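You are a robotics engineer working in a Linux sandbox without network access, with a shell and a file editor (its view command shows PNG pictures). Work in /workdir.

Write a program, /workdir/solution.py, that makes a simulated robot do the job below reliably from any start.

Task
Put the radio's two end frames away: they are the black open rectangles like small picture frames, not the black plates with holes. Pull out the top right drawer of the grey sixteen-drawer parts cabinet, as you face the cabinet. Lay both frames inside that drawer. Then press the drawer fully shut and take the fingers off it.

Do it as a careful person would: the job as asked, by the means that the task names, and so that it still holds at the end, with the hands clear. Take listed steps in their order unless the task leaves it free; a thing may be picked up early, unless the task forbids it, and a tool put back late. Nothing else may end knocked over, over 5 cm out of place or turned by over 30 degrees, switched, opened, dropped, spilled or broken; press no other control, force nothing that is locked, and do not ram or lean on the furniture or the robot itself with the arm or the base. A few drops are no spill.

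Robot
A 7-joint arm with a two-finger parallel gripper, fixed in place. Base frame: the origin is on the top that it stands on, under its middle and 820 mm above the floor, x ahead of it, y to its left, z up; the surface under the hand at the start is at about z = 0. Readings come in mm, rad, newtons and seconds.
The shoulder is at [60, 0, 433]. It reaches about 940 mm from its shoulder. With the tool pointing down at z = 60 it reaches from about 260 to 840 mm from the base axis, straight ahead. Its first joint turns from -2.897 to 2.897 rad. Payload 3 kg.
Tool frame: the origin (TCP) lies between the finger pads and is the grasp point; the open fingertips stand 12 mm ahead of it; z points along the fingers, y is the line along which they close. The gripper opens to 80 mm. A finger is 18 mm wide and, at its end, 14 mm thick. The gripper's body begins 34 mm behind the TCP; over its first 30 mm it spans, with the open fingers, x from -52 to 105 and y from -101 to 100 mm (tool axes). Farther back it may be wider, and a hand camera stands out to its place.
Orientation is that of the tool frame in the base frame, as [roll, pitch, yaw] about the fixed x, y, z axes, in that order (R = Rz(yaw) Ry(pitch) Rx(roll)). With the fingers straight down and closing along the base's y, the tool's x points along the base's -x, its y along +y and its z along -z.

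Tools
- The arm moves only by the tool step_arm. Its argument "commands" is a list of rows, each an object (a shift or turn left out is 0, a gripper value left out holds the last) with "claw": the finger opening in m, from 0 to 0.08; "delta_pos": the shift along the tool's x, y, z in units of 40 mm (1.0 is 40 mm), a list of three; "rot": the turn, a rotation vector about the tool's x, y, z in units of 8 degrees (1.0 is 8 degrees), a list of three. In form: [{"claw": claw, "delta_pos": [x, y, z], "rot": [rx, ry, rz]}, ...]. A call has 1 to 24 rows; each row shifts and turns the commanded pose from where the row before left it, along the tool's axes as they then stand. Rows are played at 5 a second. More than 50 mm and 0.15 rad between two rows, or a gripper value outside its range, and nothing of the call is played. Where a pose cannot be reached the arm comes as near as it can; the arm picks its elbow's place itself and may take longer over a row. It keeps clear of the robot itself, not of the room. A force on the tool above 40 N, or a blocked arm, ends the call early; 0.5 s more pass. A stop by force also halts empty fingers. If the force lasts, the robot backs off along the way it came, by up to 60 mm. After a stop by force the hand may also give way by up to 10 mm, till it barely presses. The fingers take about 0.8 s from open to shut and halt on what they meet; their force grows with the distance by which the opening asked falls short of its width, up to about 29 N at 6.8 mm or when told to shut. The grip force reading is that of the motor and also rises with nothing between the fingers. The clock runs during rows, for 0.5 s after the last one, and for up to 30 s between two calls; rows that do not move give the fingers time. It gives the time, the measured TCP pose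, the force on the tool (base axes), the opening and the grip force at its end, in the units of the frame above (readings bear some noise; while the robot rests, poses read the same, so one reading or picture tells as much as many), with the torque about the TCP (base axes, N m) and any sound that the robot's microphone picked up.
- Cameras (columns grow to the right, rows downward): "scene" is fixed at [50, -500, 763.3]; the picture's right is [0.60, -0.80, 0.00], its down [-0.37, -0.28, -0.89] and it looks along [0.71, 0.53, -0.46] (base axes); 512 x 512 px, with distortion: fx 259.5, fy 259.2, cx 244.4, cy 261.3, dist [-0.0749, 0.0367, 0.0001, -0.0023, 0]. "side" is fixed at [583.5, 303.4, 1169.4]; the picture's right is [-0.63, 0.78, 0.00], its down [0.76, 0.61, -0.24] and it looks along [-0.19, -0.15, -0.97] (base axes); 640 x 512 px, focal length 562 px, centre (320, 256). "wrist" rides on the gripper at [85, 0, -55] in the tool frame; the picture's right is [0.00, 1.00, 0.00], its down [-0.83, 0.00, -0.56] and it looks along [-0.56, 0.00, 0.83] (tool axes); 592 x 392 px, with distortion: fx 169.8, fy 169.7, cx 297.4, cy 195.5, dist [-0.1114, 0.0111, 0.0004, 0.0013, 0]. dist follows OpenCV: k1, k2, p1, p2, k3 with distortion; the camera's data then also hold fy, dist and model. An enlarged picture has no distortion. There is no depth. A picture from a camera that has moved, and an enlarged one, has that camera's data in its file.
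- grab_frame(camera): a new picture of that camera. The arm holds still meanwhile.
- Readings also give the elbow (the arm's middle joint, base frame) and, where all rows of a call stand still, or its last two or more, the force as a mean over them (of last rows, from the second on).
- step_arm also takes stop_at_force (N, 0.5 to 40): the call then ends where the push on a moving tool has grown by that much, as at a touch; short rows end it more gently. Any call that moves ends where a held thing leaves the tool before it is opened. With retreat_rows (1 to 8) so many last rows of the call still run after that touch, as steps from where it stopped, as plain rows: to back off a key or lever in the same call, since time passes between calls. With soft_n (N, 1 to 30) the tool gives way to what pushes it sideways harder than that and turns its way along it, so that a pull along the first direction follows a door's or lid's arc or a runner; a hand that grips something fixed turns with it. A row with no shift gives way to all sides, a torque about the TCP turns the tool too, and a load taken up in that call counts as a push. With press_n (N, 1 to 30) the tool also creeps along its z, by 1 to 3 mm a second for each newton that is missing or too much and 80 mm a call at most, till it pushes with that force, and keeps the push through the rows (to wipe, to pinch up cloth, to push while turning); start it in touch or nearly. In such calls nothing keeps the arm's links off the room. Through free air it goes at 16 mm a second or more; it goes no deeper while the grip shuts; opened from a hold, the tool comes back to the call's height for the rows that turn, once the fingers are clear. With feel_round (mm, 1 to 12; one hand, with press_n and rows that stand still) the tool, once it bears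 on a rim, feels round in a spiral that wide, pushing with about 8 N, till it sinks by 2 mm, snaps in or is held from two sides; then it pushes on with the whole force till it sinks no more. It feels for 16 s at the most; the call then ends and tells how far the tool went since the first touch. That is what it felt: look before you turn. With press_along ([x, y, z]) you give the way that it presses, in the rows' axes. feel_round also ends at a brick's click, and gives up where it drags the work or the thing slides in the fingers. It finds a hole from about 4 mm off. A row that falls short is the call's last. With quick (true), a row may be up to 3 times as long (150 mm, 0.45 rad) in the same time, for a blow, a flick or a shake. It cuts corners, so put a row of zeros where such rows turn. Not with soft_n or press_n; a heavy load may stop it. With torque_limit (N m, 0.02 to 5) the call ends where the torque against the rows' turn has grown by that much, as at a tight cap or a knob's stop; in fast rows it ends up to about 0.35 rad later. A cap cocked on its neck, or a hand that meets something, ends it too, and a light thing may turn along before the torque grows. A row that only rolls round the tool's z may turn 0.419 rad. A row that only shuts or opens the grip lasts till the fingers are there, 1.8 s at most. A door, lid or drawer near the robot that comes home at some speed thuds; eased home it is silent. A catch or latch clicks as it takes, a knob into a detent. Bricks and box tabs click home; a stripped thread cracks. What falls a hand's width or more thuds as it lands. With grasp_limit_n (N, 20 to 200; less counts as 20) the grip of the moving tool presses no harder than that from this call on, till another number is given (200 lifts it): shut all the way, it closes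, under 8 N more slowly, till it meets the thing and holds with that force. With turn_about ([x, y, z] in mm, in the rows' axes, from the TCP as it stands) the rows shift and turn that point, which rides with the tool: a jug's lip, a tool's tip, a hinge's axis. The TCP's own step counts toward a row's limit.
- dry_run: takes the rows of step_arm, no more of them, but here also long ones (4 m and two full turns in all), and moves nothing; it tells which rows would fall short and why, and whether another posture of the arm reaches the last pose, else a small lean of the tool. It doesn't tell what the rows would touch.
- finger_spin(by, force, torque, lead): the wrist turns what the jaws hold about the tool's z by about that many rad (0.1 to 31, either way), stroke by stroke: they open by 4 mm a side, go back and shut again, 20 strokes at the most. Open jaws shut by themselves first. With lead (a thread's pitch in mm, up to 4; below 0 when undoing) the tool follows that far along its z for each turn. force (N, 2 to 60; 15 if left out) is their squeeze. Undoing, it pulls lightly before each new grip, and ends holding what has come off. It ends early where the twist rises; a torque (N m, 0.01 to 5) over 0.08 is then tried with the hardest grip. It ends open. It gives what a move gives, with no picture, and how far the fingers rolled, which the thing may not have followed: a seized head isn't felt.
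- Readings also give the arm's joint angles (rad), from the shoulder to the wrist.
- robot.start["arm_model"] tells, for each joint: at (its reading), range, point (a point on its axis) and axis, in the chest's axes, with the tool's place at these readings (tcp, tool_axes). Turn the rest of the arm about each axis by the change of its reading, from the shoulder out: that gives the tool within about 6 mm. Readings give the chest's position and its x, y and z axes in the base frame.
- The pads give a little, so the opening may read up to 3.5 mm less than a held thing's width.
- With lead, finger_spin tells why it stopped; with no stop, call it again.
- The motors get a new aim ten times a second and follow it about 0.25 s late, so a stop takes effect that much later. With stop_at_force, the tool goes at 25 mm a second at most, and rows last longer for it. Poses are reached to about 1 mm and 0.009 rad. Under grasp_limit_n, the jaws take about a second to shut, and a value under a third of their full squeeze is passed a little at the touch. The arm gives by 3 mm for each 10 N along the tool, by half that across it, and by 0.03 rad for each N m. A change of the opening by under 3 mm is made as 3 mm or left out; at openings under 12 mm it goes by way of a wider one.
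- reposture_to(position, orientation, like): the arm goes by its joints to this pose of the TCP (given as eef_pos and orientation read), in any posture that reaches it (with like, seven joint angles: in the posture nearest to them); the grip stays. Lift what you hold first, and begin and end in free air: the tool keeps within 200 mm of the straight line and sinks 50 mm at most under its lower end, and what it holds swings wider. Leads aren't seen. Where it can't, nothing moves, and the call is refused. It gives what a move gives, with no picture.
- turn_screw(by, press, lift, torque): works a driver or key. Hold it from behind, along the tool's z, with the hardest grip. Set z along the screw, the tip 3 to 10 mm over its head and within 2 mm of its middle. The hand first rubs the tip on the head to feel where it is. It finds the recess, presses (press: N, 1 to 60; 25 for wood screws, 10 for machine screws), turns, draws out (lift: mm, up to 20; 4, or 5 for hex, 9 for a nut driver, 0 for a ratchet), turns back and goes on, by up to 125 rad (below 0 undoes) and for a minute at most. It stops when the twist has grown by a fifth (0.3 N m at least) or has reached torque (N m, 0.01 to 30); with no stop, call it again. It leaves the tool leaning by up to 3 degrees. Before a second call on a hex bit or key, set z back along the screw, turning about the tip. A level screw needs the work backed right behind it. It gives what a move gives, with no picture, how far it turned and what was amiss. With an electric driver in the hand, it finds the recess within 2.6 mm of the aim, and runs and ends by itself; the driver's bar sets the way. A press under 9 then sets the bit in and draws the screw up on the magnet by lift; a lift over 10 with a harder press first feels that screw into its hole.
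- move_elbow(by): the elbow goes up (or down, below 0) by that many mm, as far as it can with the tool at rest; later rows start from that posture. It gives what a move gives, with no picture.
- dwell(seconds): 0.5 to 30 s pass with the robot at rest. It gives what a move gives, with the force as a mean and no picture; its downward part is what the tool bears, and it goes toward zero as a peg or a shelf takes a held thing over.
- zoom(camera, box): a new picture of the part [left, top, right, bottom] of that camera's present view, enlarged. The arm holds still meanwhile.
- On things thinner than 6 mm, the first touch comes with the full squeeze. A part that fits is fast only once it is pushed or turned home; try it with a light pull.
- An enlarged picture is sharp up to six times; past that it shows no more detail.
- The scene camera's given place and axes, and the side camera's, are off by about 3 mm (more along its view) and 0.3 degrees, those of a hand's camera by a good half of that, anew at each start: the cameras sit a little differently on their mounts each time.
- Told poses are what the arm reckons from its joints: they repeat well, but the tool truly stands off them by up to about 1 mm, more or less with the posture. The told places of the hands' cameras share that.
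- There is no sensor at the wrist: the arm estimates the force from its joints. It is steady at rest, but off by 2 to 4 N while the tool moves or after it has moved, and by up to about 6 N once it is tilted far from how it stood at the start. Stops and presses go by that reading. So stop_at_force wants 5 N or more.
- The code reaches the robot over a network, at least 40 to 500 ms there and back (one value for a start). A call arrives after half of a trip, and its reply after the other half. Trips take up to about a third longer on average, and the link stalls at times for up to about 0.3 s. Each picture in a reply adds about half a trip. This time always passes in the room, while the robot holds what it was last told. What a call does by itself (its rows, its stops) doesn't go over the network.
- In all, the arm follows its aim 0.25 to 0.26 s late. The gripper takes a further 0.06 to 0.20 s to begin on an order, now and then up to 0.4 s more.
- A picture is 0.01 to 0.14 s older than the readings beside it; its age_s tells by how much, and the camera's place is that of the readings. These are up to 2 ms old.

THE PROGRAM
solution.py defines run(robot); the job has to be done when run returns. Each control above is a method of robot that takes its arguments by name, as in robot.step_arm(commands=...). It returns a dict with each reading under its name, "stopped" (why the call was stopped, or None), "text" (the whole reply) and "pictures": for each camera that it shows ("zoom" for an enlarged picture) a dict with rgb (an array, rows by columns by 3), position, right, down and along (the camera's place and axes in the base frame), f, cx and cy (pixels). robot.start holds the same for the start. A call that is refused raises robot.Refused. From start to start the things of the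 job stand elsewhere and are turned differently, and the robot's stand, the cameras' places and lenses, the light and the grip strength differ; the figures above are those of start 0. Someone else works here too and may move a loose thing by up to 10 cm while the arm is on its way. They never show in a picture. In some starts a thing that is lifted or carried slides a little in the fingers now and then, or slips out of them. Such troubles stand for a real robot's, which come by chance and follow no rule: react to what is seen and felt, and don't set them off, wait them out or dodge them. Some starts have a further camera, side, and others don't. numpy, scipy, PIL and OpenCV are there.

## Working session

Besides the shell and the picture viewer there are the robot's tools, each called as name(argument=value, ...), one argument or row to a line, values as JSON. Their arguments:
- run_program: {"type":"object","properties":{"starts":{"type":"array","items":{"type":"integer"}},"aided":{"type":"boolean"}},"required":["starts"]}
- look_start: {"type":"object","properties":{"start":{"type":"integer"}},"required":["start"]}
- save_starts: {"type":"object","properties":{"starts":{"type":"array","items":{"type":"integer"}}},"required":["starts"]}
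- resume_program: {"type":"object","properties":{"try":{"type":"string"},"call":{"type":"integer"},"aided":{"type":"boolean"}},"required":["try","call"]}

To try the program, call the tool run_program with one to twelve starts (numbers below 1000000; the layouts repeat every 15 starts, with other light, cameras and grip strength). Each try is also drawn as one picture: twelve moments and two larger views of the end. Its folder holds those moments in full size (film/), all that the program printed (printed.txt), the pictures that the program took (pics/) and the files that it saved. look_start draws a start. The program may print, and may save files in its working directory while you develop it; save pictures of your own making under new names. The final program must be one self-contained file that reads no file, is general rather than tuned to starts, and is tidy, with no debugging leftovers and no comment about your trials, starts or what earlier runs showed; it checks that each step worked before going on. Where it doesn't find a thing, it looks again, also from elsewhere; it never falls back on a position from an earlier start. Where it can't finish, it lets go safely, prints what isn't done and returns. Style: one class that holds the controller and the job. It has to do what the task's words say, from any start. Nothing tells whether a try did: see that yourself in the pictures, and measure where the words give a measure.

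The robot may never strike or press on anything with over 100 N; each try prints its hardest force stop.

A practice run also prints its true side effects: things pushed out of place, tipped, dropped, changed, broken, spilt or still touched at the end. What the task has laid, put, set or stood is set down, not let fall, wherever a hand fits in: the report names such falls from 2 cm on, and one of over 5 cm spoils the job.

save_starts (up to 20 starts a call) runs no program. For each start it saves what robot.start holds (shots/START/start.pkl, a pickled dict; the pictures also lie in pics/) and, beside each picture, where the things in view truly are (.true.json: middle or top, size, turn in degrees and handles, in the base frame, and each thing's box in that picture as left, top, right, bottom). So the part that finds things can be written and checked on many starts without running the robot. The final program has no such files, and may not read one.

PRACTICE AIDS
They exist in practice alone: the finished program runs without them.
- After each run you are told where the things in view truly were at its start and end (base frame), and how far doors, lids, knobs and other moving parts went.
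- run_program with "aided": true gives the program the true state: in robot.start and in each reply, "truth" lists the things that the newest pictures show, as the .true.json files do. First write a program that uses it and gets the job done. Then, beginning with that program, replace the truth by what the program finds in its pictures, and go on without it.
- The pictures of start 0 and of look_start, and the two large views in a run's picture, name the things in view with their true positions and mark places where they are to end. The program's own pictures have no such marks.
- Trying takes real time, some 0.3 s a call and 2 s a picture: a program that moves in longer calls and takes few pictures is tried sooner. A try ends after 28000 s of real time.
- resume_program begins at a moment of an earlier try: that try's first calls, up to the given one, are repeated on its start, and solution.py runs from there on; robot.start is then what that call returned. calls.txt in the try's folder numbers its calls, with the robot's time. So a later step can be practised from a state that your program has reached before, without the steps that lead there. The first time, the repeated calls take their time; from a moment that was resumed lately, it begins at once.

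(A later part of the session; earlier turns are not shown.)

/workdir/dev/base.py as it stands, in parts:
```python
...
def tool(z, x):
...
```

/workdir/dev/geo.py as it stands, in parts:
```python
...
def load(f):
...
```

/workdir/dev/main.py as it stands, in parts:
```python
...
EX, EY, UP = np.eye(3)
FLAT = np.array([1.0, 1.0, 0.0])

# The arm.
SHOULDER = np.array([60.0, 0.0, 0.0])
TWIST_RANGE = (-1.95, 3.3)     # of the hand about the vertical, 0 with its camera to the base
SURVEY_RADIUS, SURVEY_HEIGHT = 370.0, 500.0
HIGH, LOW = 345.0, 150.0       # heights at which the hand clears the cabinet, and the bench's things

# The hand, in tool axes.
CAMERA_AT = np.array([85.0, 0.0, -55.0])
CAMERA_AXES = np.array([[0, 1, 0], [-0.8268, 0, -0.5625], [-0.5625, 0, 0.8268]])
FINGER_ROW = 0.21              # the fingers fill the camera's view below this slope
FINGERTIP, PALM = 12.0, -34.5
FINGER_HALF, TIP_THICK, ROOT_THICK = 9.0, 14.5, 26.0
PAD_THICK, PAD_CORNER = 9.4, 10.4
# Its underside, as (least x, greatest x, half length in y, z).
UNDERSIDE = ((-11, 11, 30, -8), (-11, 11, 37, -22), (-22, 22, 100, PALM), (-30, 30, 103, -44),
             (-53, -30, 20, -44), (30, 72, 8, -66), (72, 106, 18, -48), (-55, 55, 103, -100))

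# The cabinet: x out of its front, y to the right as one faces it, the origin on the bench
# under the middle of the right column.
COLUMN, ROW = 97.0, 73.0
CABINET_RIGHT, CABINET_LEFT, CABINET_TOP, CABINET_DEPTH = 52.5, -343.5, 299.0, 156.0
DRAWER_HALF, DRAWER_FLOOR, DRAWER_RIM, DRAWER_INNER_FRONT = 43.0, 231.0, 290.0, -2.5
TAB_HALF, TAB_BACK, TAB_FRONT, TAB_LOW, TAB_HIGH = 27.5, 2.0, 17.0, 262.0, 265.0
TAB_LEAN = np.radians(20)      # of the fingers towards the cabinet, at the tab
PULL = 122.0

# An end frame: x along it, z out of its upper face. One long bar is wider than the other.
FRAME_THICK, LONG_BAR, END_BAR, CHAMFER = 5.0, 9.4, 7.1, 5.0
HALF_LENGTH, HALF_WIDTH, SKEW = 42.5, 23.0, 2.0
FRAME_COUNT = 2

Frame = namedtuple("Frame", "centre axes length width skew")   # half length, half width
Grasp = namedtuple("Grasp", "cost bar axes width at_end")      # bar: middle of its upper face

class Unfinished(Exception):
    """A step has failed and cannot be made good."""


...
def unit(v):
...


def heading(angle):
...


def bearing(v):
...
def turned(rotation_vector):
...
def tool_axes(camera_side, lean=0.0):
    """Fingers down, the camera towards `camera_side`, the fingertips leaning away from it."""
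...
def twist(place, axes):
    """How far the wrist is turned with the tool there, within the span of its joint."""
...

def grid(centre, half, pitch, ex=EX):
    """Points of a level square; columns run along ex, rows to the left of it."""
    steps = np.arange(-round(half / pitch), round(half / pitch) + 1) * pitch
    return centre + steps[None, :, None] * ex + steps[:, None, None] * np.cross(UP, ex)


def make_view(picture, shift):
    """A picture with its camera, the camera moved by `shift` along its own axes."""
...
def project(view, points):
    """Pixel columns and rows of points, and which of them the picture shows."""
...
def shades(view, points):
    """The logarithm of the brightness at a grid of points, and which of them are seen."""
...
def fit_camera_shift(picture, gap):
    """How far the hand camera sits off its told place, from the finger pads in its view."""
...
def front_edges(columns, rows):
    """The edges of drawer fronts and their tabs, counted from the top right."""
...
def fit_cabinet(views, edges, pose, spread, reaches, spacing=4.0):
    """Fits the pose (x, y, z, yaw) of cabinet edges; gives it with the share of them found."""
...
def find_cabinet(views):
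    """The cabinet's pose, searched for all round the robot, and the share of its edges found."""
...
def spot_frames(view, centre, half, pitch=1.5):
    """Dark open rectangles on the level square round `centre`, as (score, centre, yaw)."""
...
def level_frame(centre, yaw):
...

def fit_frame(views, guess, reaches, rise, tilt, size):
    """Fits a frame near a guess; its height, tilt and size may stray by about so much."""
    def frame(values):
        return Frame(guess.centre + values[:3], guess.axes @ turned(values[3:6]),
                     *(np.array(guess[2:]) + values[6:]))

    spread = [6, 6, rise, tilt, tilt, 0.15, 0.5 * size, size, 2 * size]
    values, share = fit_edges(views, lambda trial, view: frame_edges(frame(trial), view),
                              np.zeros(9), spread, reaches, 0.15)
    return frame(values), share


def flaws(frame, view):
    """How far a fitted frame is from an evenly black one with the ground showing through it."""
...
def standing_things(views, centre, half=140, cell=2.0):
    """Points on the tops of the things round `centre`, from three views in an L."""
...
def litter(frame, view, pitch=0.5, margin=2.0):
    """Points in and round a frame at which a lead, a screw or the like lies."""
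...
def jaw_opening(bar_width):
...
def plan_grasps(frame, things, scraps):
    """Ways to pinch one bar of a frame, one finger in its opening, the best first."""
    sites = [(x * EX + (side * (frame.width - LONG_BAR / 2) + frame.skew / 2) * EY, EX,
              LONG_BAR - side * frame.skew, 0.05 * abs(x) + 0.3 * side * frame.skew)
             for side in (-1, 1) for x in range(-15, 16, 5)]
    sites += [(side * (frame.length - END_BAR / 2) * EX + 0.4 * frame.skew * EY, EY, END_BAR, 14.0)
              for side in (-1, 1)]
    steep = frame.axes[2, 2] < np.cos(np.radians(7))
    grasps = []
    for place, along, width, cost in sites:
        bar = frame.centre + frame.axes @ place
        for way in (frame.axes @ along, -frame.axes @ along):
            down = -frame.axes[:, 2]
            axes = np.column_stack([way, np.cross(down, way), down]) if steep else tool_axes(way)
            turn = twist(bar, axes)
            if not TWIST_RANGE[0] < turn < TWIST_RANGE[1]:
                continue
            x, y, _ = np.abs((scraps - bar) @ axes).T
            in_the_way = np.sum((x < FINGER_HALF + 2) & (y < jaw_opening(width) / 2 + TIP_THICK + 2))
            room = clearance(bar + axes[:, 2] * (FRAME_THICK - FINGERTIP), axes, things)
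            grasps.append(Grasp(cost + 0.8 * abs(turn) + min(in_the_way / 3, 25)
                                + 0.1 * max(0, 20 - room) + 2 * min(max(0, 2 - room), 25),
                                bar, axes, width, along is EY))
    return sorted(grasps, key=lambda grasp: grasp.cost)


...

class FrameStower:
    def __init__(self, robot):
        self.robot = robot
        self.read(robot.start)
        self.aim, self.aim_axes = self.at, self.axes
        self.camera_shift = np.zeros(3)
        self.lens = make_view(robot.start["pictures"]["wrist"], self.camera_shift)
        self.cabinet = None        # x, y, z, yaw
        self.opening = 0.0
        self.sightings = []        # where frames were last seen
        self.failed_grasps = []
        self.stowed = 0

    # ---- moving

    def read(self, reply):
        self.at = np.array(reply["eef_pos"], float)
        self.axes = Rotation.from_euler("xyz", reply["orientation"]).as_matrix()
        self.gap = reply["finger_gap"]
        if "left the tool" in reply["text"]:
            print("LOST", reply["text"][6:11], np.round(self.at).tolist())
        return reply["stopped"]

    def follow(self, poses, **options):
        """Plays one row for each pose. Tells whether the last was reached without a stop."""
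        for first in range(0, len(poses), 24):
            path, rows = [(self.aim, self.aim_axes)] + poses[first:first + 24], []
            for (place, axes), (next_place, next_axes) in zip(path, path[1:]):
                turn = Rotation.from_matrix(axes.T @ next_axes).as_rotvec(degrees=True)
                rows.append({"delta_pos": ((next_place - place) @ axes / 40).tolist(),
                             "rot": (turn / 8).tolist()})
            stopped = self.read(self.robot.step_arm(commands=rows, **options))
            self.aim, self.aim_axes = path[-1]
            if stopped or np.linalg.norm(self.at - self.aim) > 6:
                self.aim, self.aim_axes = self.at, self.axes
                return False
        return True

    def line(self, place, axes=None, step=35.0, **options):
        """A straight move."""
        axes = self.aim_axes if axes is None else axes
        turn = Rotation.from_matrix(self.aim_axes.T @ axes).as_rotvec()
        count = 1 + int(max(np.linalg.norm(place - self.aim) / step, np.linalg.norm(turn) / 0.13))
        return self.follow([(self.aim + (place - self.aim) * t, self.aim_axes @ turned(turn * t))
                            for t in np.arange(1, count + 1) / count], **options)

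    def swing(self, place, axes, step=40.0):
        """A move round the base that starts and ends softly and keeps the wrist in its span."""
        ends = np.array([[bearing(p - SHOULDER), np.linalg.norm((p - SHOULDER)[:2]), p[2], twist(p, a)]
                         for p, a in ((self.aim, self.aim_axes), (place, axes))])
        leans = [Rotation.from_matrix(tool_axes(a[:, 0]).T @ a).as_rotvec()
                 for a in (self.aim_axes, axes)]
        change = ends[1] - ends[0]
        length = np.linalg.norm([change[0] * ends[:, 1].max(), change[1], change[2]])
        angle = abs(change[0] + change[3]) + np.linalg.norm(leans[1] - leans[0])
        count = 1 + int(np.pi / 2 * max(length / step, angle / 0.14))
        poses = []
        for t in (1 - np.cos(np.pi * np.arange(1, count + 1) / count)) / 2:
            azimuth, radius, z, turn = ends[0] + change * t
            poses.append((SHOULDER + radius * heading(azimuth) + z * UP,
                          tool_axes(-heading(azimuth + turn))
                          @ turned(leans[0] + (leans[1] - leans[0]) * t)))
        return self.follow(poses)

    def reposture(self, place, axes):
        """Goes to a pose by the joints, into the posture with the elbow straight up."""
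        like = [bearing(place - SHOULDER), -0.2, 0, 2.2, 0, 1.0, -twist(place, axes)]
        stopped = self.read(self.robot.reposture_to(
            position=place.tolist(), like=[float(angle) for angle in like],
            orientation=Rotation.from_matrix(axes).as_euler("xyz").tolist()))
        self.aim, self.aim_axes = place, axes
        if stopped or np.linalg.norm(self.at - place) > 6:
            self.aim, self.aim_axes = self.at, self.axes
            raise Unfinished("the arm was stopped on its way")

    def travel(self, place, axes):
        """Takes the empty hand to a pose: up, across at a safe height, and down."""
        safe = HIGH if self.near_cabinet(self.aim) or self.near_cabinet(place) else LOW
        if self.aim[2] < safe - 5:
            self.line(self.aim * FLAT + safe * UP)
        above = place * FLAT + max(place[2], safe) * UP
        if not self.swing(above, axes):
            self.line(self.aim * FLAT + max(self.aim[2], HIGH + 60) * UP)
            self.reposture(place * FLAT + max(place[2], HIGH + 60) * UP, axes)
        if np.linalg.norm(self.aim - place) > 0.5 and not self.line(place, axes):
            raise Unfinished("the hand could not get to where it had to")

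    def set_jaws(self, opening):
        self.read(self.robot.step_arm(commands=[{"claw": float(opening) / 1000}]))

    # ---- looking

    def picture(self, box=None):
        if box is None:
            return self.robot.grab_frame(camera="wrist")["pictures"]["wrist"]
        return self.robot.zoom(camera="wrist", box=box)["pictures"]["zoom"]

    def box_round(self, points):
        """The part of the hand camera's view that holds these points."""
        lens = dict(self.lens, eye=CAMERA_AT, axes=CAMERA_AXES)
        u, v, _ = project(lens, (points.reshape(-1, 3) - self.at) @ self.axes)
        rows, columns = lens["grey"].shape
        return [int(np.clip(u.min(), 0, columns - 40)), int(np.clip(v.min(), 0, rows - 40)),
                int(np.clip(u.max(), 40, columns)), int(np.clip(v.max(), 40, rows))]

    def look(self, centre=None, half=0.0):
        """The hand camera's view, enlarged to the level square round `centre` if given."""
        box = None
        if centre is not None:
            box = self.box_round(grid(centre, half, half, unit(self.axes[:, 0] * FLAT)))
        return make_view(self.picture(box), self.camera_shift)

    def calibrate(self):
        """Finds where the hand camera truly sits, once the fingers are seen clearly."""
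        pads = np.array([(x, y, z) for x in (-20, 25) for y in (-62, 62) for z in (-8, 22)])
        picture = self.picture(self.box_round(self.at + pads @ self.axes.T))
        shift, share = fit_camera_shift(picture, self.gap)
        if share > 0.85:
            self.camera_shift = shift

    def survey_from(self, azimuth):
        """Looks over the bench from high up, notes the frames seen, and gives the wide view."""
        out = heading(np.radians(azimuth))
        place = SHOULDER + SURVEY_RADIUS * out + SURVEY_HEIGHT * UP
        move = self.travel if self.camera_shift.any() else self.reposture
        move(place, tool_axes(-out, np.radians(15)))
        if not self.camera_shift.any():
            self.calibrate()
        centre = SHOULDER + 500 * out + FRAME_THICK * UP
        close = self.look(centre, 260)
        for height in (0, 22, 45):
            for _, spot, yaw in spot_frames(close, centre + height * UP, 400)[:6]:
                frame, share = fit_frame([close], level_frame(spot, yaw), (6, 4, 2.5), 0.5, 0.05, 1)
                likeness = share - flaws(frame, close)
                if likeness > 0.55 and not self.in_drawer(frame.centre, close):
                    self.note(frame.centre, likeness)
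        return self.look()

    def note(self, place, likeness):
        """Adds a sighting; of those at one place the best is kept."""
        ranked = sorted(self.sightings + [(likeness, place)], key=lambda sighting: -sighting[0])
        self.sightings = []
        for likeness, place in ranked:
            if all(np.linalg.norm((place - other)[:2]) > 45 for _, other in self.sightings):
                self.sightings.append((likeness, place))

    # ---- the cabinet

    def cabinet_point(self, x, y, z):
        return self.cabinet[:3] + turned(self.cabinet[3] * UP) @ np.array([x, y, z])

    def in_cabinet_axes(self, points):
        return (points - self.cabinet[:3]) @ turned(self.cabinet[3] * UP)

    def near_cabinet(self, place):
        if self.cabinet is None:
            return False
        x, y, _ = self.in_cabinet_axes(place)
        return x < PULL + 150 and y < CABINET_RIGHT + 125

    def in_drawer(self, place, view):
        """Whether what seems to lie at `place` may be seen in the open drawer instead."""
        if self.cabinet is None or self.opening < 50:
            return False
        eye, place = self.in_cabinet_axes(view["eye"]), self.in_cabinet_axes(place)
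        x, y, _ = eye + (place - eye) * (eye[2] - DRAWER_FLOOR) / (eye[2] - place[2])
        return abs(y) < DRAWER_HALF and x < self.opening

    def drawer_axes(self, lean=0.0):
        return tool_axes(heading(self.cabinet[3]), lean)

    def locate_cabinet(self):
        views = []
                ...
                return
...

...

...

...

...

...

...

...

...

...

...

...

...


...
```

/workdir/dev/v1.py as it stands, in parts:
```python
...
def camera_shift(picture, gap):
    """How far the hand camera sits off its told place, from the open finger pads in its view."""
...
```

View /workdir/dev/m.png

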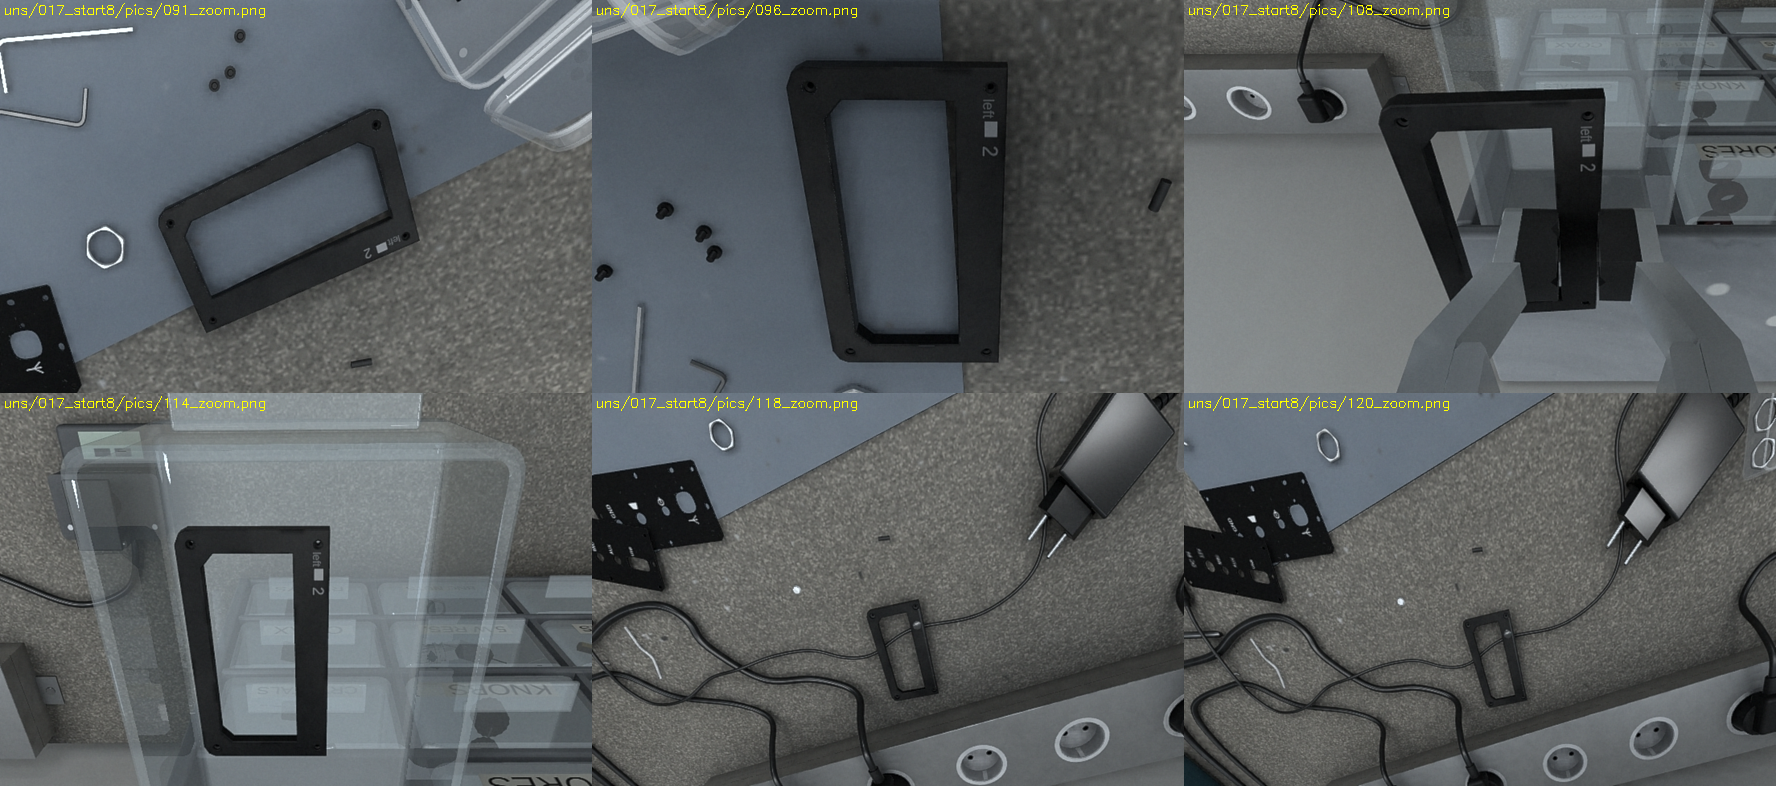

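```bash
cd /workdir; python - <<'EOF'
import pickle,numpy as np
for k in range(15):
    s=pickle.load(open(f'shots/{k}/start.pkl','rb'))
    if k==0: print([x for x in s.keys()])
    print(k,np.round(s['eef_pos']).tolist(),np.round(s['orientation'],2).tolist(),np.round(s.get('joint angles',s.get('joints',[0])),2).tolist(),s['finger_gap'],list(s['pictures']))
print([ (j['range']) for j in s['arm_model']['joints']] if 'joints' in s['arm_model'] else s['arm_model'].keys())
EOF
grep -n "reposture" -B3 -A3 dev/exp5.py dev/base.py | head -40
```

```text
['stopped', 'text', 'time', 'eef_pos', 'orientation', 'contact_force', 'ft_torque', 'finger_gap', 'grip_force', 'joint angles', 'elbow', 'chest position', 'chest axes', 'pictures', 'arm_model']
0 [396.0, -50.0, 558.0] [3.14, 0.0, 3.14] [0.03, -0.7, -0.13, 2.38, -0.08, 1.46, -0.06] 80.2 ['scene', 'wrist', 'side']
1 [402.0, 307.0, 506.0] [-3.14, -0.0, 3.14] [0.69, -0.31, 0.04, 2.21, 0.01, 1.24, 0.72] 80.0 ['scene', 'wrist', 'side']
2 [466.0, 166.0, 606.0] [-3.14, 0.0, -3.14] [0.33, -0.37, 0.05, 2.01, 0.02, 1.5, 0.37] 79.9 ['scene', 'wrist', 'side']
3 [-59.0, 384.0, 598.0] [-3.14, 0.0, -3.14] [1.44, -0.52, 0.32, 2.13, 0.16, 1.51, 1.72] 79.9 ['scene', 'wrist', 'side']
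4 [403.0, 288.0, 518.0] [3.14, 0.0, 3.14] [0.65, -0.35, 0.04, 2.22, 0.02, 1.27, 0.69] 80.1 ['scene', 'wrist', 'side']
5 [504.0, -75.0, 544.0] [-3.14, 0.0, 3.14] [-0.15, -0.35, -0.02, 2.15, -0.0, 1.34, -0.16] 79.9 ['scene', 'wrist', 'side']
6 [343.0, 414.0, 509.0] [3.14, 0.0, -3.14] [0.91, -0.18, 0.06, 2.08, 0.01, 1.25, 0.96] 79.9 ['scene', 'wrist', 'side']
7 [-83.0, 326.0, 560.0] [3.14, 0.0, -3.14] [0.68, -1.12, 0.76, 2.28, 0.69, 1.78, 1.24] 80.1 ['scene', 'wrist', 'side']
8 [361.0, 275.0, 551.0] [-3.14, 0.0, -3.14] [0.68, -0.48, 0.05, 2.25, 0.02, 1.38, 0.72] 80.0 ['scene', 'wrist', 'side']
9 [375.0, -40.0, 528.0] [3.14, 0.0, 3.14] [0.18, -0.8, -0.22, 2.51, -0.16, 1.42, 0.04] 79.9 ['scene', 'wrist', 'side']
10 [-8.0, 376.0, 559.0] [3.14, 0.0, -3.14] [1.21, -0.62, 0.41, 2.28, 0.24, 1.45, 1.52] 80.0 ['scene', 'wrist', 'side']
11 [27.0, 514.0, 602.0] [-3.14, 0.0, 3.14] [0.7, -0.22, 0.83, 1.79, 0.16, 1.5, 1.51] 79.9 ['scene', 'wrist', 'side']
12 [420.0, 268.0, 545.0] [-3.14, 0.0, -3.14] [0.6, -0.35, 0.03, 2.15, 0.01, 1.34, 0.63] 80.0 ['scene', 'wrist', 'side']
13 [425.0, 251.0, 499.0] [3.14, 0.0, 3.14] [0.56, -0.36, 0.04, 2.28, 0.01, 1.23, 0.59] 79.9 ['scene', 'wrist', 'side']
14 [454.0, 121.0, 579.0] [3.14, 0.0, 3.14] [0.22, -0.47, 0.06, 2.16, 0.03, 1.44, 0.27] 80.1 ['scene', 'wrist', 'side']
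dict_keys(['at', 'range', 'point', 'axis', 'slides', 'tcp', 'tool_axes'])
dev/exp5.py-9-    for k,az in enumerate((70,35,0)):
dev/exp5.py-10-        e=head(np.radians(az)); p=SH+e*370+UP*500; R=pitched(e,15)
dev/exp5.py-11-        if k==0:
dev/exp5.py:12:            o=a.take(robot.reposture_to(position=list(p),orientation=list(Rot.from_matrix(R).as_euler('xyz')),like=[np.radians(az),-0.4,0,2.3,0,1.0,0]))
dev/exp5.py-13-            a.cp=p; a.cR=R; print(np.round(a.p-p,1),o['joint angles'],o['time'],o['stopped'])
dev/exp5.py-14-            a.shot('fing',[190,200,404,320])
dev/exp5.py-15-        else: a.move(p,R)
```

```bash
cd /workdir/dev; cp main.py main_v1.py; python - <<'EOF'
s=open('main.py').read()
def sub(a,b,new):
    global s
    i=s.index(a); j=s.index(b,i); s=s[:i]+new+s[j:]

sub('# The arm.','# The hand, in tool axes.','''# The arm.
SHOULDER = np.array([60.0, 0.0, 0.0])
TWIST_RANGE = (-1.95, 3.3)     # of the hand about the vertical, 0 with its camera to the base
ROW_SHIFT, ROW_TURN = 45.0, 0.14
SURVEY_RADIUS, SURVEY_HEIGHT = 370.0, 500.0
HIGH, LOW = 345.0, 150.0       # the empty hand clears the cabinet, and the things on the bench
CARRY = 110.0                  # a held frame just clears the things on the bench

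''')
s=s.replace('''FINGER_HALF, TIP_THICK, ROOT_THICK = 9.0, 14.5, 26.0
''','''FINGER_HALF, TIP_THICK, MIDDLE_THICK, ROOT_THICK = 9.0, 14.5, 20.0, 26.0
''')
s=s.replace('''(-55, 55, 103, -100))
''','''(-55, 55, 103, -100))
HAND_OUTLINE = np.array([(x, y, z) for low, high, half, z in UNDERSIDE
                         for x in np.linspace(low, high, 5) for y in np.linspace(-half, half, 11)])
HAND_RADIUS = 125.0            # the room that it needs to turn in
''')
sub('Frame = namedtuple','class Unfinished','''Pose = namedtuple("Pose", "place axes")
Leg = namedtuple("Leg", "places axes step", defaults=(None, ROW_SHIFT))
Frame = namedtuple("Frame", "centre axes length width skew")   # half length, half width
# `bar` is the middle of the bar's upper face; the frame lies to that `side` of the tool's y.
Grasp = namedtuple("Grasp", "cost bar axes width side at_end")


''')
s=s.replace('''def grid(centre, half''','''def route(start, leg):
    """Poses one row apart along a leg; the hand turns evenly, within the span of its wrist."""
    places = np.array([start.place, *leg.places])
    axes = start.axes if leg.axes is None else leg.axes
    spin = (bearing(places[-1] - SHOULDER) + twist(places[-1], axes)
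            - bearing(start.place - SHOULDER) - twist(*start))
    lean = Rotation.from_matrix((turned(spin * UP) @ start.axes).T @ axes).as_rotvec()
    way = np.cumsum([0, *(np.linalg.norm(np.diff(places, axis=0), axis=1) + 1e-6)])
    count = 1 + int(max(way[-1] / leg.step, (abs(spin) + np.linalg.norm(lean)) / ROW_TURN))
    return [Pose(np.array([np.interp(t * way[-1], way, values) for values in places.T]),
                 turned(t * spin * UP) @ start.axes @ turned(t * lean))
            for t in np.minimum((np.arange(count + 1) + 0.5) / count, 1)]


def round_the_base(start, end):
    """Places on an arc from one place to another."""
    polar = [(bearing(p - SHOULDER), np.linalg.norm((p - SHOULDER)[:2]), p[2]) for p in (start, end)]
    return [SHOULDER + radius * heading(azimuth) + z * UP
            for azimuth, radius, z in np.linspace(*polar, 9)[1:]]


def at_height(place, z):
    return place * FLAT + z * UP


def survey_pose(azimuth):
    out = heading(np.radians(azimuth))
    return Pose(SHOULDER + SURVEY_RADIUS * out + SURVEY_HEIGHT * UP, tool_axes(-out, np.radians(15)))


def grid(centre, half''')
s=s.replace('''def fit_frame(views, guess''','''def seen_from(pose, frame):
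    """A frame in the tool axes of a pose."""
    return frame._replace(centre=(frame.centre - pose.place) @ pose.axes, axes=pose.axes.T @ frame.axes)


def fit_frame(views, guess''')
s=s.replace("bar, axes, width, along is EY))","bar, axes, width, np.sign((frame.centre - bar) @ axes[:, 1]),\n                                along is EY))")
s=s[:s.index('class FrameStower:')]+'''class FrameStower:
    def __init__(self, robot):
        self.robot = robot
        self.read(robot.start)
        self.aim = self.tool       # the commanded pose, from which rows go on
        self.camera_shift = np.zeros(3)
        self.lens = make_view(robot.start["pictures"]["wrist"], self.camera_shift)
        self.cabinet = None        # x, y, z, yaw
        self.opening = 0.0
        self.drawer_floor = None   # how the floor of the open drawer looked last
        self.sightings = []        # (likeness, place) of what may be frames, the best first
        self.failed_grasps = []
        self.free_place = None     # where a frame can be set down
        self.stowed = 0

    # ---- moving

    def read(self, reply):
        self.tool = Pose(np.array(reply["eef_pos"], float),
                         Rotation.from_euler("xyz", reply["orientation"]).as_matrix())
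        self.gap = reply["finger_gap"]
        return reply["stopped"]

    def arrived(self, reply, pose):
        reached = not self.read(reply) and np.linalg.norm(self.tool.place - pose.place) < 6
        self.aim = pose if reached else self.tool
        return reached

    def move(self, *legs, **options):
        """Plays the rows for these legs. Tells whether their end was reached without a stop."""
        path = [self.aim]
        for leg in legs:
            path += route(path[-1], leg)
        for first in range(0, len(path) - 1, 24):
            part, rows = path[first:first + 25], []
            for (place, axes), (next_place, next_axes) in zip(part, part[1:]):
                turn = Rotation.from_matrix(axes.T @ next_axes).as_rotvec(degrees=True)
                rows.append({"delta_pos": ((next_place - place) @ axes / 40).tolist(),
                             "rot": (turn / 8).tolist()})
            if not self.arrived(self.robot.step_arm(commands=rows, **options), part[-1]):
                return False
        return True

    def line(self, place, axes=None, step=35.0, **options):
        return self.move(Leg([place], axes, step), **options)

    def rise_to(self, z):
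        return self.aim.place[2] > z - 1 or self.line(at_height(self.aim.place, z))

    def reposture(self, pose):
        """Goes to a pose by the joints, into the posture with the elbow straight up."""
        like = [float(bearing(pose.place - SHOULDER)), -0.4, 0, 2.3, 0, 1.0, float(-twist(*pose))]
        angles = Rotation.from_matrix(pose.axes).as_euler("xyz")
        try:
            return self.arrived(self.robot.reposture_to(
                position=pose.place.tolist(), orientation=angles.tolist(), like=like), pose)
        except self.robot.Refused:
            return False

    def travel(self, place, axes):
        """Takes the empty hand to a pose: up, across at a safe height, and down."""
        passed = [self.aim.place, *round_the_base(self.aim.place, place)]
        safe = HIGH if any(self.near_cabinet(point) for point in passed) else LOW
        self.rise_to(safe)
        above = at_height(place, max(place[2], safe))
        if not self.move(Leg(round_the_base(self.aim.place, above), axes)):
            self.rise_to(HIGH + 60)
            if not self.reposture(Pose(at_height(place, max(place[2], HIGH + 60)), axes)):
                return False
        return np.linalg.norm(self.aim.place - place) < 0.5 or self.line(place, axes)

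    def go(self, place, axes):
        if not self.travel(place, axes):
            raise Unfinished("the hand could not get to where it had to")

    def set_jaws(self, opening):
        if self.read(self.robot.step_arm(commands=[{"claw": float(opening) / 1000}])):
            self.aim = self.tool

    def holds(self, width):
        return width - 3.5 < self.gap < width + 2

    # ---- looking

    def picture_of(self, points):
        """The part of the hand camera's view that holds these points, enlarged."""
        lens = dict(self.lens, eye=CAMERA_AT, axes=CAMERA_AXES)
        u, v, _ = project(lens, (points.reshape(-1, 3) - self.tool.place) @ self.tool.axes)
        rows, columns = lens["grey"].shape
        left, top = int(np.clip(u.min(), 0, columns - 40)), int(np.clip(v.min(), 0, rows - 40))
        box = [left, top, int(np.clip(u.max(), left + 40, columns)), int(np.clip(v.max(), top + 40, rows))]
        return self.robot.zoom(camera="wrist", box=box)["pictures"]["zoom"]

    def look(self, centre, half):
        """The hand camera's view of the level square round `centre`."""
        square = grid(centre, half, half, unit(self.tool.axes[:, 0] * FLAT))
        return make_view(self.picture_of(square), self.camera_shift)

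    def calibrate(self):
        """Finds where the hand camera truly sits, if the fingers are seen clearly."""
        pads = np.array([(x, y, z) for x in (-20, 25) for y in (-62, 62) for z in (-8, 22)])
        picture = self.picture_of(self.tool.place + pads @ self.tool.axes.T)
        shift, share = fit_camera_shift(picture, self.gap)
        if share > 0.85:
            self.camera_shift = shift

    def survey_from(self, azimuth):
        """Looks over the bench from high up, and notes what looks like a frame."""
        self.go(*survey_pose(azimuth))
        if not self.camera_shift.any() and self.gap > 70:
            self.calibrate()
        centre = SHOULDER + 500 * heading(np.radians(azimuth)) + FRAME_THICK * UP
        view = self.look(centre, 260)
        for height in (0, 22, 45):
            for _, spot, yaw in spot_frames(view, centre + height * UP, 400)[:6]:
                frame, share = fit_frame([view], level_frame(spot, yaw), (6, 4, 2.5), 0.5, 0.05, 1)
                if share - flaws(frame, view) > 0.5:
                    self.note(frame.centre, share - flaws(frame, view))

    def note(self, place, likeness):
        """Adds a sighting; of those at one place the best is kept."""
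        ranked = sorted(self.sightings + [(likeness, place)], key=lambda sighting: -sighting[0])
        self.sightings = []
        for sighting in ranked:
            if all(np.linalg.norm((sighting[1] - other)[:2]) > 45 for _, other in self.sightings):
                self.sightings.append(sighting)

    # ---- the cabinet

    def cabinet_point(self, x, y, z):
        return self.cabinet[:3] + turned(self.cabinet[3] * UP) @ np.array([x, y, z])

    def in_cabinet_axes(self, points):
        return (points - self.cabinet[:3]) @ turned(self.cabinet[3] * UP)

    def near_cabinet(self, place):
        if self.cabinet is None:
            return False
        x, y, _ = self.in_cabinet_axes(place)
        return x < PULL + TAB_FRONT + HAND_RADIUS and y < CABINET_RIGHT + HAND_RADIUS

    def facing_cabinet(self, lean=0.0):
        return tool_axes(heading(self.cabinet[3]), lean)

    def locate_cabinet(self):
        self.set_jaws(80)
        for azimuth in (45, 70, 20, 95):
            if self.reposture(survey_pose(azimuth)):
                break
        views = []
        for azimuths in ((45, 5, 85), (105, 65, 25, -15, -50)):
            for azimuth in azimuths:
                self.survey_from(azimuth)
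                picture = self.robot.grab_frame(camera="wrist")["pictures"]["wrist"]
                views.append(make_view(picture, self.camera_shift))
            pose, share = find_cabinet(views)
            if share > 0.38 and self.measure_cabinet(pose):
                return
            self.rise_to(HIGH)
            self.cabinet = None
        raise Unfinished("the parts cabinet was not found")

    def measure_cabinet(self, pose):
        """Measures the pose from near by, and makes sure that this is the right column."""
        for _ in range(3):
            self.cabinet, views = pose, []
            for x, y, z in ((85, -85, 385), (85, 10, 350)):
                if not self.travel(self.cabinet_point(x, y, z), self.facing_cabinet(TAB_LEAN)):
                    return False
                views.append(self.look(self.cabinet_point(0, y / 2 - 10, 240), 115))
            pose, share = fit_cabinet(views, front_edges(range(3), range(2)), pose,
                                      [8, 8, 3, 0.03], (10, 5, 2.5))
            beyond, own = (fit_cabinet(views[1:], front_edges([column], range(2)), pose,
                                       [0.1, 0.1, 0.1, 0.001], (4,))[1] for column in (-1, 0))
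            if share > 0.5 and own > 0.6 and beyond < 0.5:
                self.cabinet = pose
                return True
            step = COLUMN if beyond >= 0.5 else -COLUMN if own <= 0.6 else 0
            pose = pose + np.append(turned(pose[3] * UP) @ EY * step, 0)
        return False

    # ---- the drawer

    def open_drawer(self):
        """Pinches the tab by its side edges and pulls; the grip tells that the drawer came along."""
        for _ in range(3):
            axes, out = self.facing_cabinet(TAB_LEAN), heading(self.cabinet[3])
            grip = self.cabinet_point(TAB_FRONT - 1, 0, TAB_HIGH + 2)
            self.go(grip + 30 * out, axes)
            self.set_jaws(2 * TAB_HALF + 17)
            self.line(grip, axes, step=5, stop_at_force=7)
            self.set_jaws(0)
            start = self.tool.place
            if self.holds(2 * TAB_HALF):
                self.line(self.aim.place + PULL * out, axes, step=5, stop_at_force=18)
            self.opening, came_along = (self.tool.place - start) @ out, self.holds(2 * TAB_HALF)
            self.set_jaws(2 * TAB_HALF + 17)
            self.line(self.aim.place + 20 * out, axes)
            if came_along and self.opening > PULL - 5:
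                self.drawer_floor = self.look_into_drawer()
                return
            self.shut_drawer()
            if not self.measure_cabinet(self.cabinet):
                break
        raise Unfinished("the drawer could not be pulled out")

    def shut_drawer(self):
        """Eases the drawer home with the shut fingers, till two presses end at the same place."""
        axes, out = self.facing_cabinet(TAB_LEAN), heading(self.cabinet[3])
        home = self.cabinet_point(TAB_FRONT + FINGERTIP, 0, TAB_HIGH + 2)
        self.go(home + (self.opening + 20) * out, axes)
        self.set_jaws(0)
        self.line(home + 8 * out, axes, step=5, stop_at_force=12)
        before = np.inf
        for force in (8, 8, 14, 14):
            stopped = not self.line(home - 10 * out, axes, step=1.5, stop_at_force=force)
            left = (self.tool.place - home) @ out
            shut, before = stopped and abs(left) < 5 and abs(left - before) < 1, left
            self.line(self.aim.place + 6 * out, axes)
            if shut:
                break
        self.opening = 0.0 if shut else max(left, 0.0)
        self.line(self.aim.place + 25 * out, axes, step=15)
        if not shut:
            raise Unfinished("the drawer does not go fully home")

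    def look_into_drawer(self):
        """The shades on the floor of the open drawer, always seen from the same pose."""
        self.go(self.cabinet_point(self.opening - 90, 0, HIGH), self.facing_cabinet())
        middle = self.cabinet_point(self.opening - 70, 0, DRAWER_FLOOR + FRAME_THICK)
        points = grid(middle, 66, 1.0, heading(self.cabinet[3]))
        inside = np.abs(self.in_cabinet_axes(points[:, 0])[:, 1]) < DRAWER_HALF - 2
        return cv2.blur(shades(self.look(middle, 70), points[inside])[0], (3, 3))

    def drawer_has_gained_a_frame(self):
        before, self.drawer_floor = self.drawer_floor, self.look_into_drawer()
        change = self.drawer_floor - before
        return np.sum(change - np.median(change) < -0.5) > 200

    # ---- finding a frame

    def find_frame(self):
        """Goes through the sightings, and looks over the bench again while none is a frame."""
        for azimuth in (None, 45, 5, 85, 25, 65, -30, 110):
            if azimuth is not None:
                self.survey_from(azimuth)
            while self.sightings:
                found = self.inspect(self.sightings.pop(0)[1])
                if found:
                    return found
        return None

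    def inspect(self, place):
        """Measures the frame near a place from three sides. Gives it with its grasps, or None."""
        for _ in range(3):
            views = self.look_from_three_sides(place)
            if not views:
                return None
            fits = [fit_frame(views, level_frame(spot, yaw), (9, 5, 3, 1.5), 12, 0.15, 1)
                    for height in (5, 25, 48)
                    for _, spot, yaw in spot_frames(views[2], at_height(place, height), 170)[:3]]
            frames = [frame for frame, share in fits if share - flaws(frame, views[2]) > 0.5]
            ranks = [share - flaws(frame, views[2]) - np.linalg.norm(frame.centre - place) / 500
                     for frame, share in fits if share - flaws(frame, views[2]) > 0.5]
            if not frames:
                return None
            frame = frames[np.argmax(ranks)]
            offset, place = np.linalg.norm((frame.centre - place)[:2]), frame.centre
            if offset < 30:
                close = self.look(place, 65)
                frame, share = fit_frame(views + [close], frame, (3, 1.5), 5, 0.1, 1)
                if share - flaws(frame, close) > 0.55:
                    things = standing_things(views, place - FRAME_THICK * UP)
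                    return frame, plan_grasps(frame, things, litter(frame, close))
        return None

    def look_from_three_sides(self, place):
        """Three views of a place from the corners of an L, clear of the cabinet and the wall."""
        x, y, _ = self.in_cabinet_axes(place)
        above = self.cabinet_point(max(x, HAND_RADIUS + 35 - CABINET_DEPTH), y, 0)
        out = unit((above - SHOULDER) * FLAT)
        corners = [above + ahead * out + aside * np.cross(UP, out)
                   for ahead, aside in ((-15, 30), (30, 30), (30, -30))]
        height, views = HIGH if any(map(self.near_cabinet, corners)) else place[2] + 225, []
        for corner in corners:
            if not self.travel(at_height(corner, height), tool_axes(-out)):
                return None
            views.append(self.look(place, 150))
        return views

    # ---- handling a frame

    def usable(self, grasps, opening):
        """The grasps that keep the hand off the bench, wall, cabinet and drawer, untried first."""
        def has_room(grasp):
            tcp = grasp.bar + (FRAME_THICK - FINGERTIP) * grasp.axes[:, 2]
            x, y, z = self.in_cabinet_axes(tcp + HAND_OUTLINE @ grasp.axes.T).T
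            return not np.any((z < 2) | (x < 6 - CABINET_DEPTH)
                              | (x < TAB_FRONT + 6) & (y < CABINET_RIGHT + 6)
                              | (x < opening + TAB_FRONT + 6) & (y < DRAWER_HALF + 6))

        def failures(grasp):
            return sum(np.linalg.norm(grasp.bar - other.bar) < 8
                       and grasp.axes[:, 0] @ other.axes[:, 0] > 0.9 for other in self.failed_grasps)

        drawer = self.cabinet_point(PULL / 2, 0, 0)
        return sorted((grasp for grasp in grasps if has_room(grasp)
                       and twist_fits(drawer, self.laying_axes(grasp))), key=failures)

    def pick(self, frame, grasp):
        """Takes the frame by one bar. Gives the frame in tool axes, or None."""
        down = grasp.axes[:, 2]
        self.set_jaws(jaw_opening(grasp.width))
        if not self.travel(grasp.bar - 75 * down, grasp.axes):
            self.failed_grasps.append(grasp)
            return None
        seen, share = fit_frame([self.look(frame.centre, 55)], frame, (4, 2, 1.5), 0.2, 0.005, 0.1)
        if share < 0.5 or np.linalg.norm(seen.centre - frame.centre) > 4:
            return None
        bar = seen.centre + seen.axes @ ((grasp.bar - frame.centre) @ frame.axes)
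        touch = bar - FINGERTIP * down
        if (self.line(touch - 45 * down, grasp.axes)
                and self.line(touch - 3 * down, step=5, stop_at_force=7)):
            self.line(touch + (FRAME_THICK + 3) * down, step=1.5, stop_at_force=7)
        if (self.tool.place - touch) @ down > 2.5:
            self.set_jaws(0)
            held, start = seen_from(self.tool, seen), self.aim
            if self.holds(grasp.width):
                if self.line(start.place - 20 * down, step=5, stop_at_force=10):
                    if self.holds(grasp.width):
                        return held
                elif self.holds(grasp.width):
                    self.line(start.place, step=3, stop_at_force=7)
            self.set_jaws(jaw_opening(grasp.width))
        self.failed_grasps.append(grasp)
        self.line(bar - 75 * down, grasp.axes, step=15)
        return None

    def carry(self, place, axes):
        """Carries the held frame low over the bench, parallel to the cabinet's front."""
        x, y, z = self.in_cabinet_axes(self.aim.place)
        end_x, end_y, _ = self.in_cabinet_axes(place)
        clear_x, clear_y = max(x, HAND_RADIUS - CABINET_DEPTH), max(y, CABINET_RIGHT + HAND_RADIUS)
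        legs = [Leg([self.cabinet_point(x, y, max(z, CARRY))])]
        if (clear_x, clear_y) != (x, y):
            legs.append(Leg([self.cabinet_point(clear_x, clear_y, max(z, CARRY))]))
        corner = self.cabinet_point(end_x, clear_y, CARRY)
        return self.move(*legs, Leg([corner, self.cabinet_point(end_x, end_y, CARRY)], axes))

    def set_down(self):
        """Lays the held frame on the bench where one has lain before, and lets go."""
        if self.carry(*self.free_place):
            self.line(self.free_place.place + 30 * UP)
            self.line(self.free_place.place - 4 * UP, step=3, stop_at_force=7)
        elif self.gap > 3:
            self.line(at_height(self.aim.place, FINGERTIP), step=5, stop_at_force=7)
        self.set_jaws(self.gap + 6)
        self.line(self.aim.place + 60 * UP, step=15)

    def check_hold(self, held):
        """Looks at the frame in the fingers. Gives it in tool axes, or None if it has slid."""
        place, axes = self.tool
        expected = held._replace(centre=place + axes @ held.centre, axes=axes @ held.axes)
        seen, share = fit_frame([self.look(expected.centre, 55)], expected, (6, 3, 1.5), 1.5, 0.06, 0.1)
        seen = seen_from(self.tool, seen)
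        firm = share > 0.55 and seen.centre[2] < held.centre[2] + 1.6 and seen.axes[2, 2] < -0.985
        return seen if firm else None

    def laying_axes(self, grasp):
        """The frame lies along the drawer; held by an end, it points into the cabinet."""
        if not grasp.at_end:
            return self.facing_cabinet()
        right = heading(self.cabinet[3] + np.pi / 2)
        return turned(RIM_SLOPE * right) @ tool_axes(-grasp.side * right)

    def laying_places(self, grasp, held):
        """Where the tool is as the frame has passed the rim, and as the palm is just above that."""
        front = self.opening + DRAWER_INNER_FRONT
        fingers = grasp.width / 2 + np.array([MIDDLE_THICK, ROOT_THICK + 2])
        if grasp.at_end:
            reach = abs(held.centre[1]) + held.length
            x = (front - fingers + reach - [0, 16]) / 2
            y, rim = np.full(2, grasp.side * held.centre[0]), CABINET_TOP - RIM_SLOPE * x[1]
        else:
            reach = abs(held.centre[1]) + held.width
            x = np.full(2, max(front / 2 - 5 + 10 * self.stowed - held.centre[0], 56))
            y, rim = grasp.side * (reach - fingers) / 2, DRAWER_RIM
        return [self.cabinet_point(*place) for place in zip(x, y, (DRAWER_RIM - 6, rim + 2 + PALM))]

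    def lay_in_drawer(self, grasp, held):
        """Takes the held frame to the drawer and lays it in. Tells whether it got near enough."""
        axes = self.laying_axes(grasp)
        x = self.in_cabinet_axes(self.laying_places(grasp, held)[0])[0]
        beside = self.cabinet_point(x, CABINET_RIGHT + HAND_RADIUS, CARRY)
        held = self.carry(beside, axes) and self.holds(grasp.width) and self.check_hold(held)
        if not held:
            return False
        entry, deepest = self.laying_places(grasp, held)
        over = at_height(entry, DRAWER_RIM + 32)
        if self.move(Leg([at_height(beside, over[2])]), Leg([over]), Leg([entry], step=20)):
            for nudge in (0, 2, -2, 0):
                self.line(deepest + nudge * axes[:, 1], step=5, stop_at_force=7)
                if self.tool.place[2] < deepest[2] + 4 or not self.holds(grasp.width):
                    break
                self.line(self.aim.place + 4 * UP)
            self.set_jaws(max(self.gap + 4.5, 12.5))
            self.move(Leg([entry], step=15), Leg([at_height(entry, HIGH)]))
        elif self.holds(grasp.width):
            self.rise_to(over[2])
            self.move(Leg([at_height(beside, over[2])]), Leg([beside]))
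            return False
        return True

    def stow(self, frame, grasp):
        """One attempt to get a frame from the bench into the open drawer."""
        held = self.pick(frame, grasp)
        if held is None:
            self.note(frame.centre, SURE)
            return
        if self.free_place is None:
            self.free_place = Pose(grasp.bar + (FINGERTIP - FRAME_THICK) * UP, grasp.axes)
        reached_drawer = self.lay_in_drawer(grasp, held)
        if not reached_drawer and self.holds(grasp.width):
            self.set_down()
        last_held = at_height(self.tool.place, FRAME_THICK)
        if reached_drawer and self.drawer_has_gained_a_frame():
            self.stowed += 1
        else:
            self.note(last_held, SURE)

    def fetch_from_under_drawer(self):
        """Shuts the drawer to see and reach what is below, and moves a frame away from there."""
        self.shut_drawer()
        for _ in range(3):
            self.note(self.cabinet_point(PULL / 2, DRAWER_HALF, FRAME_THICK), SURE)
            found = self.find_frame()
            if not found:
                raise Unfinished("a frame was not found")
            frame, grasps = found[0], self.usable(found[1], 0)
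            if not grasps or self.free_place is None:
                raise Unfinished("a frame lies where the hand has no room")
            if self.pick(frame, grasps[0]):
                self.set_down()
                self.note(at_height(self.tool.place, FRAME_THICK), SURE)
                break
        self.open_drawer()

    # ---- the job

    def put_frames_in(self):
        self.locate_cabinet()
        self.open_drawer()
        for _ in range(14):
            found = self.find_frame()
            grasps = found and self.usable(found[1], self.opening)
            if grasps:
                self.stow(found[0], grasps[0])
            else:
                self.fetch_from_under_drawer()
            if self.stowed == FRAME_COUNT:
                return
        raise Unfinished("a frame could not be picked up and kept hold of")

    def let_go(self):
        if self.free_place is not None and 3 < self.gap < LONG_BAR + SKEW + 0.5:
            self.set_down()
        self.rise_to(HIGH + 40)

    def attempt(self, step):
        try:
            step()
        except (Unfinished, self.robot.Refused) as trouble:
            print(f"Stopped: {trouble}.")

    def run(self):
        self.attempt(self.put_frames_in)
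        self.attempt(self.let_go)
        if self.opening > 0:
            self.attempt(self.shut_drawer)
            self.attempt(self.let_go)
        if self.stowed < FRAME_COUNT:
            print(f"Not done: {FRAME_COUNT - self.stowed} of the end frames not laid in the drawer.")
        if self.opening > 0:
            print(f"Not done: the drawer still stands out by {self.opening:.0f} mm.")


def run(robot):
    FrameStower(robot).run()
'''
s=s.replace("PULL = 122.0\n","PULL = 122.0\nRIM_SLOPE = (CABINET_TOP - DRAWER_RIM) / PULL   # from the cabinet's top to the open drawer's front\n")
s=s.replace("FRAME_COUNT = 2\n","FRAME_COUNT = 2\nSURE = 2.0                     # a likeness above that of anything merely seen\n")
s=s.replace('''def route(start, leg):''','''def twist_fits(place, axes):
    return TWIST_RANGE[0] < twist(place, axes) < TWIST_RANGE[1]


def route(start, leg):''')
s=s.replace('''            turn = twist(bar, axes)
            if not TWIST_RANGE[0] < turn < TWIST_RANGE[1]:
                continue
''','''            if not twist_fits(bar, axes):
                continue
''').replace("0.8 * abs(turn)","0.8 * abs(twist(bar, axes))")
open('main.py','w').write(s)
EOF
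cat > trace.py <<'EOF'

class Traced(FrameStower):
    def p(self,*a): print(*[np.round(x,1).tolist() if isinstance(x,(np.ndarray,np.floating,float)) else x for x in a],end=' | ')
    def read(self,reply):
        st=super().read(reply); t=reply['text']
        if st and getattr(self,'quiet',0)==0 or (st and ('left the tool' in t or '40' in str(st))):
            self.p('STOP',t[6:11],np.round(self.tool.place).astype(int).tolist(),str(st)[:70])
        return st
    def move(self,*legs,**o):
        self.quiet='stop_at_force' in o
        ok=super().move(*legs,**o); q=self.quiet; self.quiet=0
        if not ok and not q: self.p('SHORT',self.tool.place,legs[-1].places[-1])
        return ok
    def pick(self,frame,grasp):
        held=super().pick(frame,grasp)
        self.p('\npick',np.round(grasp.bar).astype(int).tolist(),'c%d w%.0f'%(grasp.cost,grasp.width),held.centre[2] if held else None)
        return held
    def check_hold(self,held):
        global fit_frame
        ff=fit_frame; got=[]
        def f(*a): got.append(ff(*a)); return got[-1]
        fit_frame=f; r=super().check_hold(held); fit_frame=ff
        s=seen_from(self.tool,got[0][0]); self.p('hand %.2f'%got[0][1],s.centre[2]-held.centre[2],np.degrees(np.arccos(-s.axes[2,2])),'' if r else 'SLID')
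        return r
    def set_jaws(self,o):
        if self.cabinet is not None and self.tool.place[2]>240 and 0<o<20 and self.gap<14 and self.tool.place[2]<300: self.p('z',self.tool.place[2])
        super().set_jaws(o)
    def drawer_has_gained_a_frame(self):
        b=self.drawer_floor; r=super().drawer_has_gained_a_frame(); c=self.drawer_floor-b
        self.p('dark',int(np.sum(c-np.median(c)<-0.5))); return r
    def inspect(self,place):
        r=super().inspect(place)
        if not r: self.p('none at',np.round(place).astype(int).tolist())
        elif np.linalg.norm((r[0].centre-place)[:2])>15: self.p('found off',np.round(r[0].centre).astype(int).tolist(),np.degrees(np.arccos(r[0].axes[2,2])))
        return r
    def fetch_from_under_drawer(self):
        self.p('FETCH'); super().fetch_from_under_drawer()
EOF
cat > mk.sh <<'EOF'
#!/bin/bash
# mk.sh [extra.py]: traced build; extra.py may define class T(Traced)
cd /workdir/dev
(sed '/^def run(robot)/,$d' main.py; cat trace.py; echo 'T=Traced'; [ -n "$1" ] && cat "$1"; printf '\ndef run(robot):\n    T(robot).run()\n') > ../solution.py
python -m py_compile ../solution.py && rm -rf ../__pycache__
EOF
chmod +x mk.sh; ./mk.sh; python -m pyflakes main.py 2>&1 | head
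```

```text
python3.13: No module named pyflakes
```

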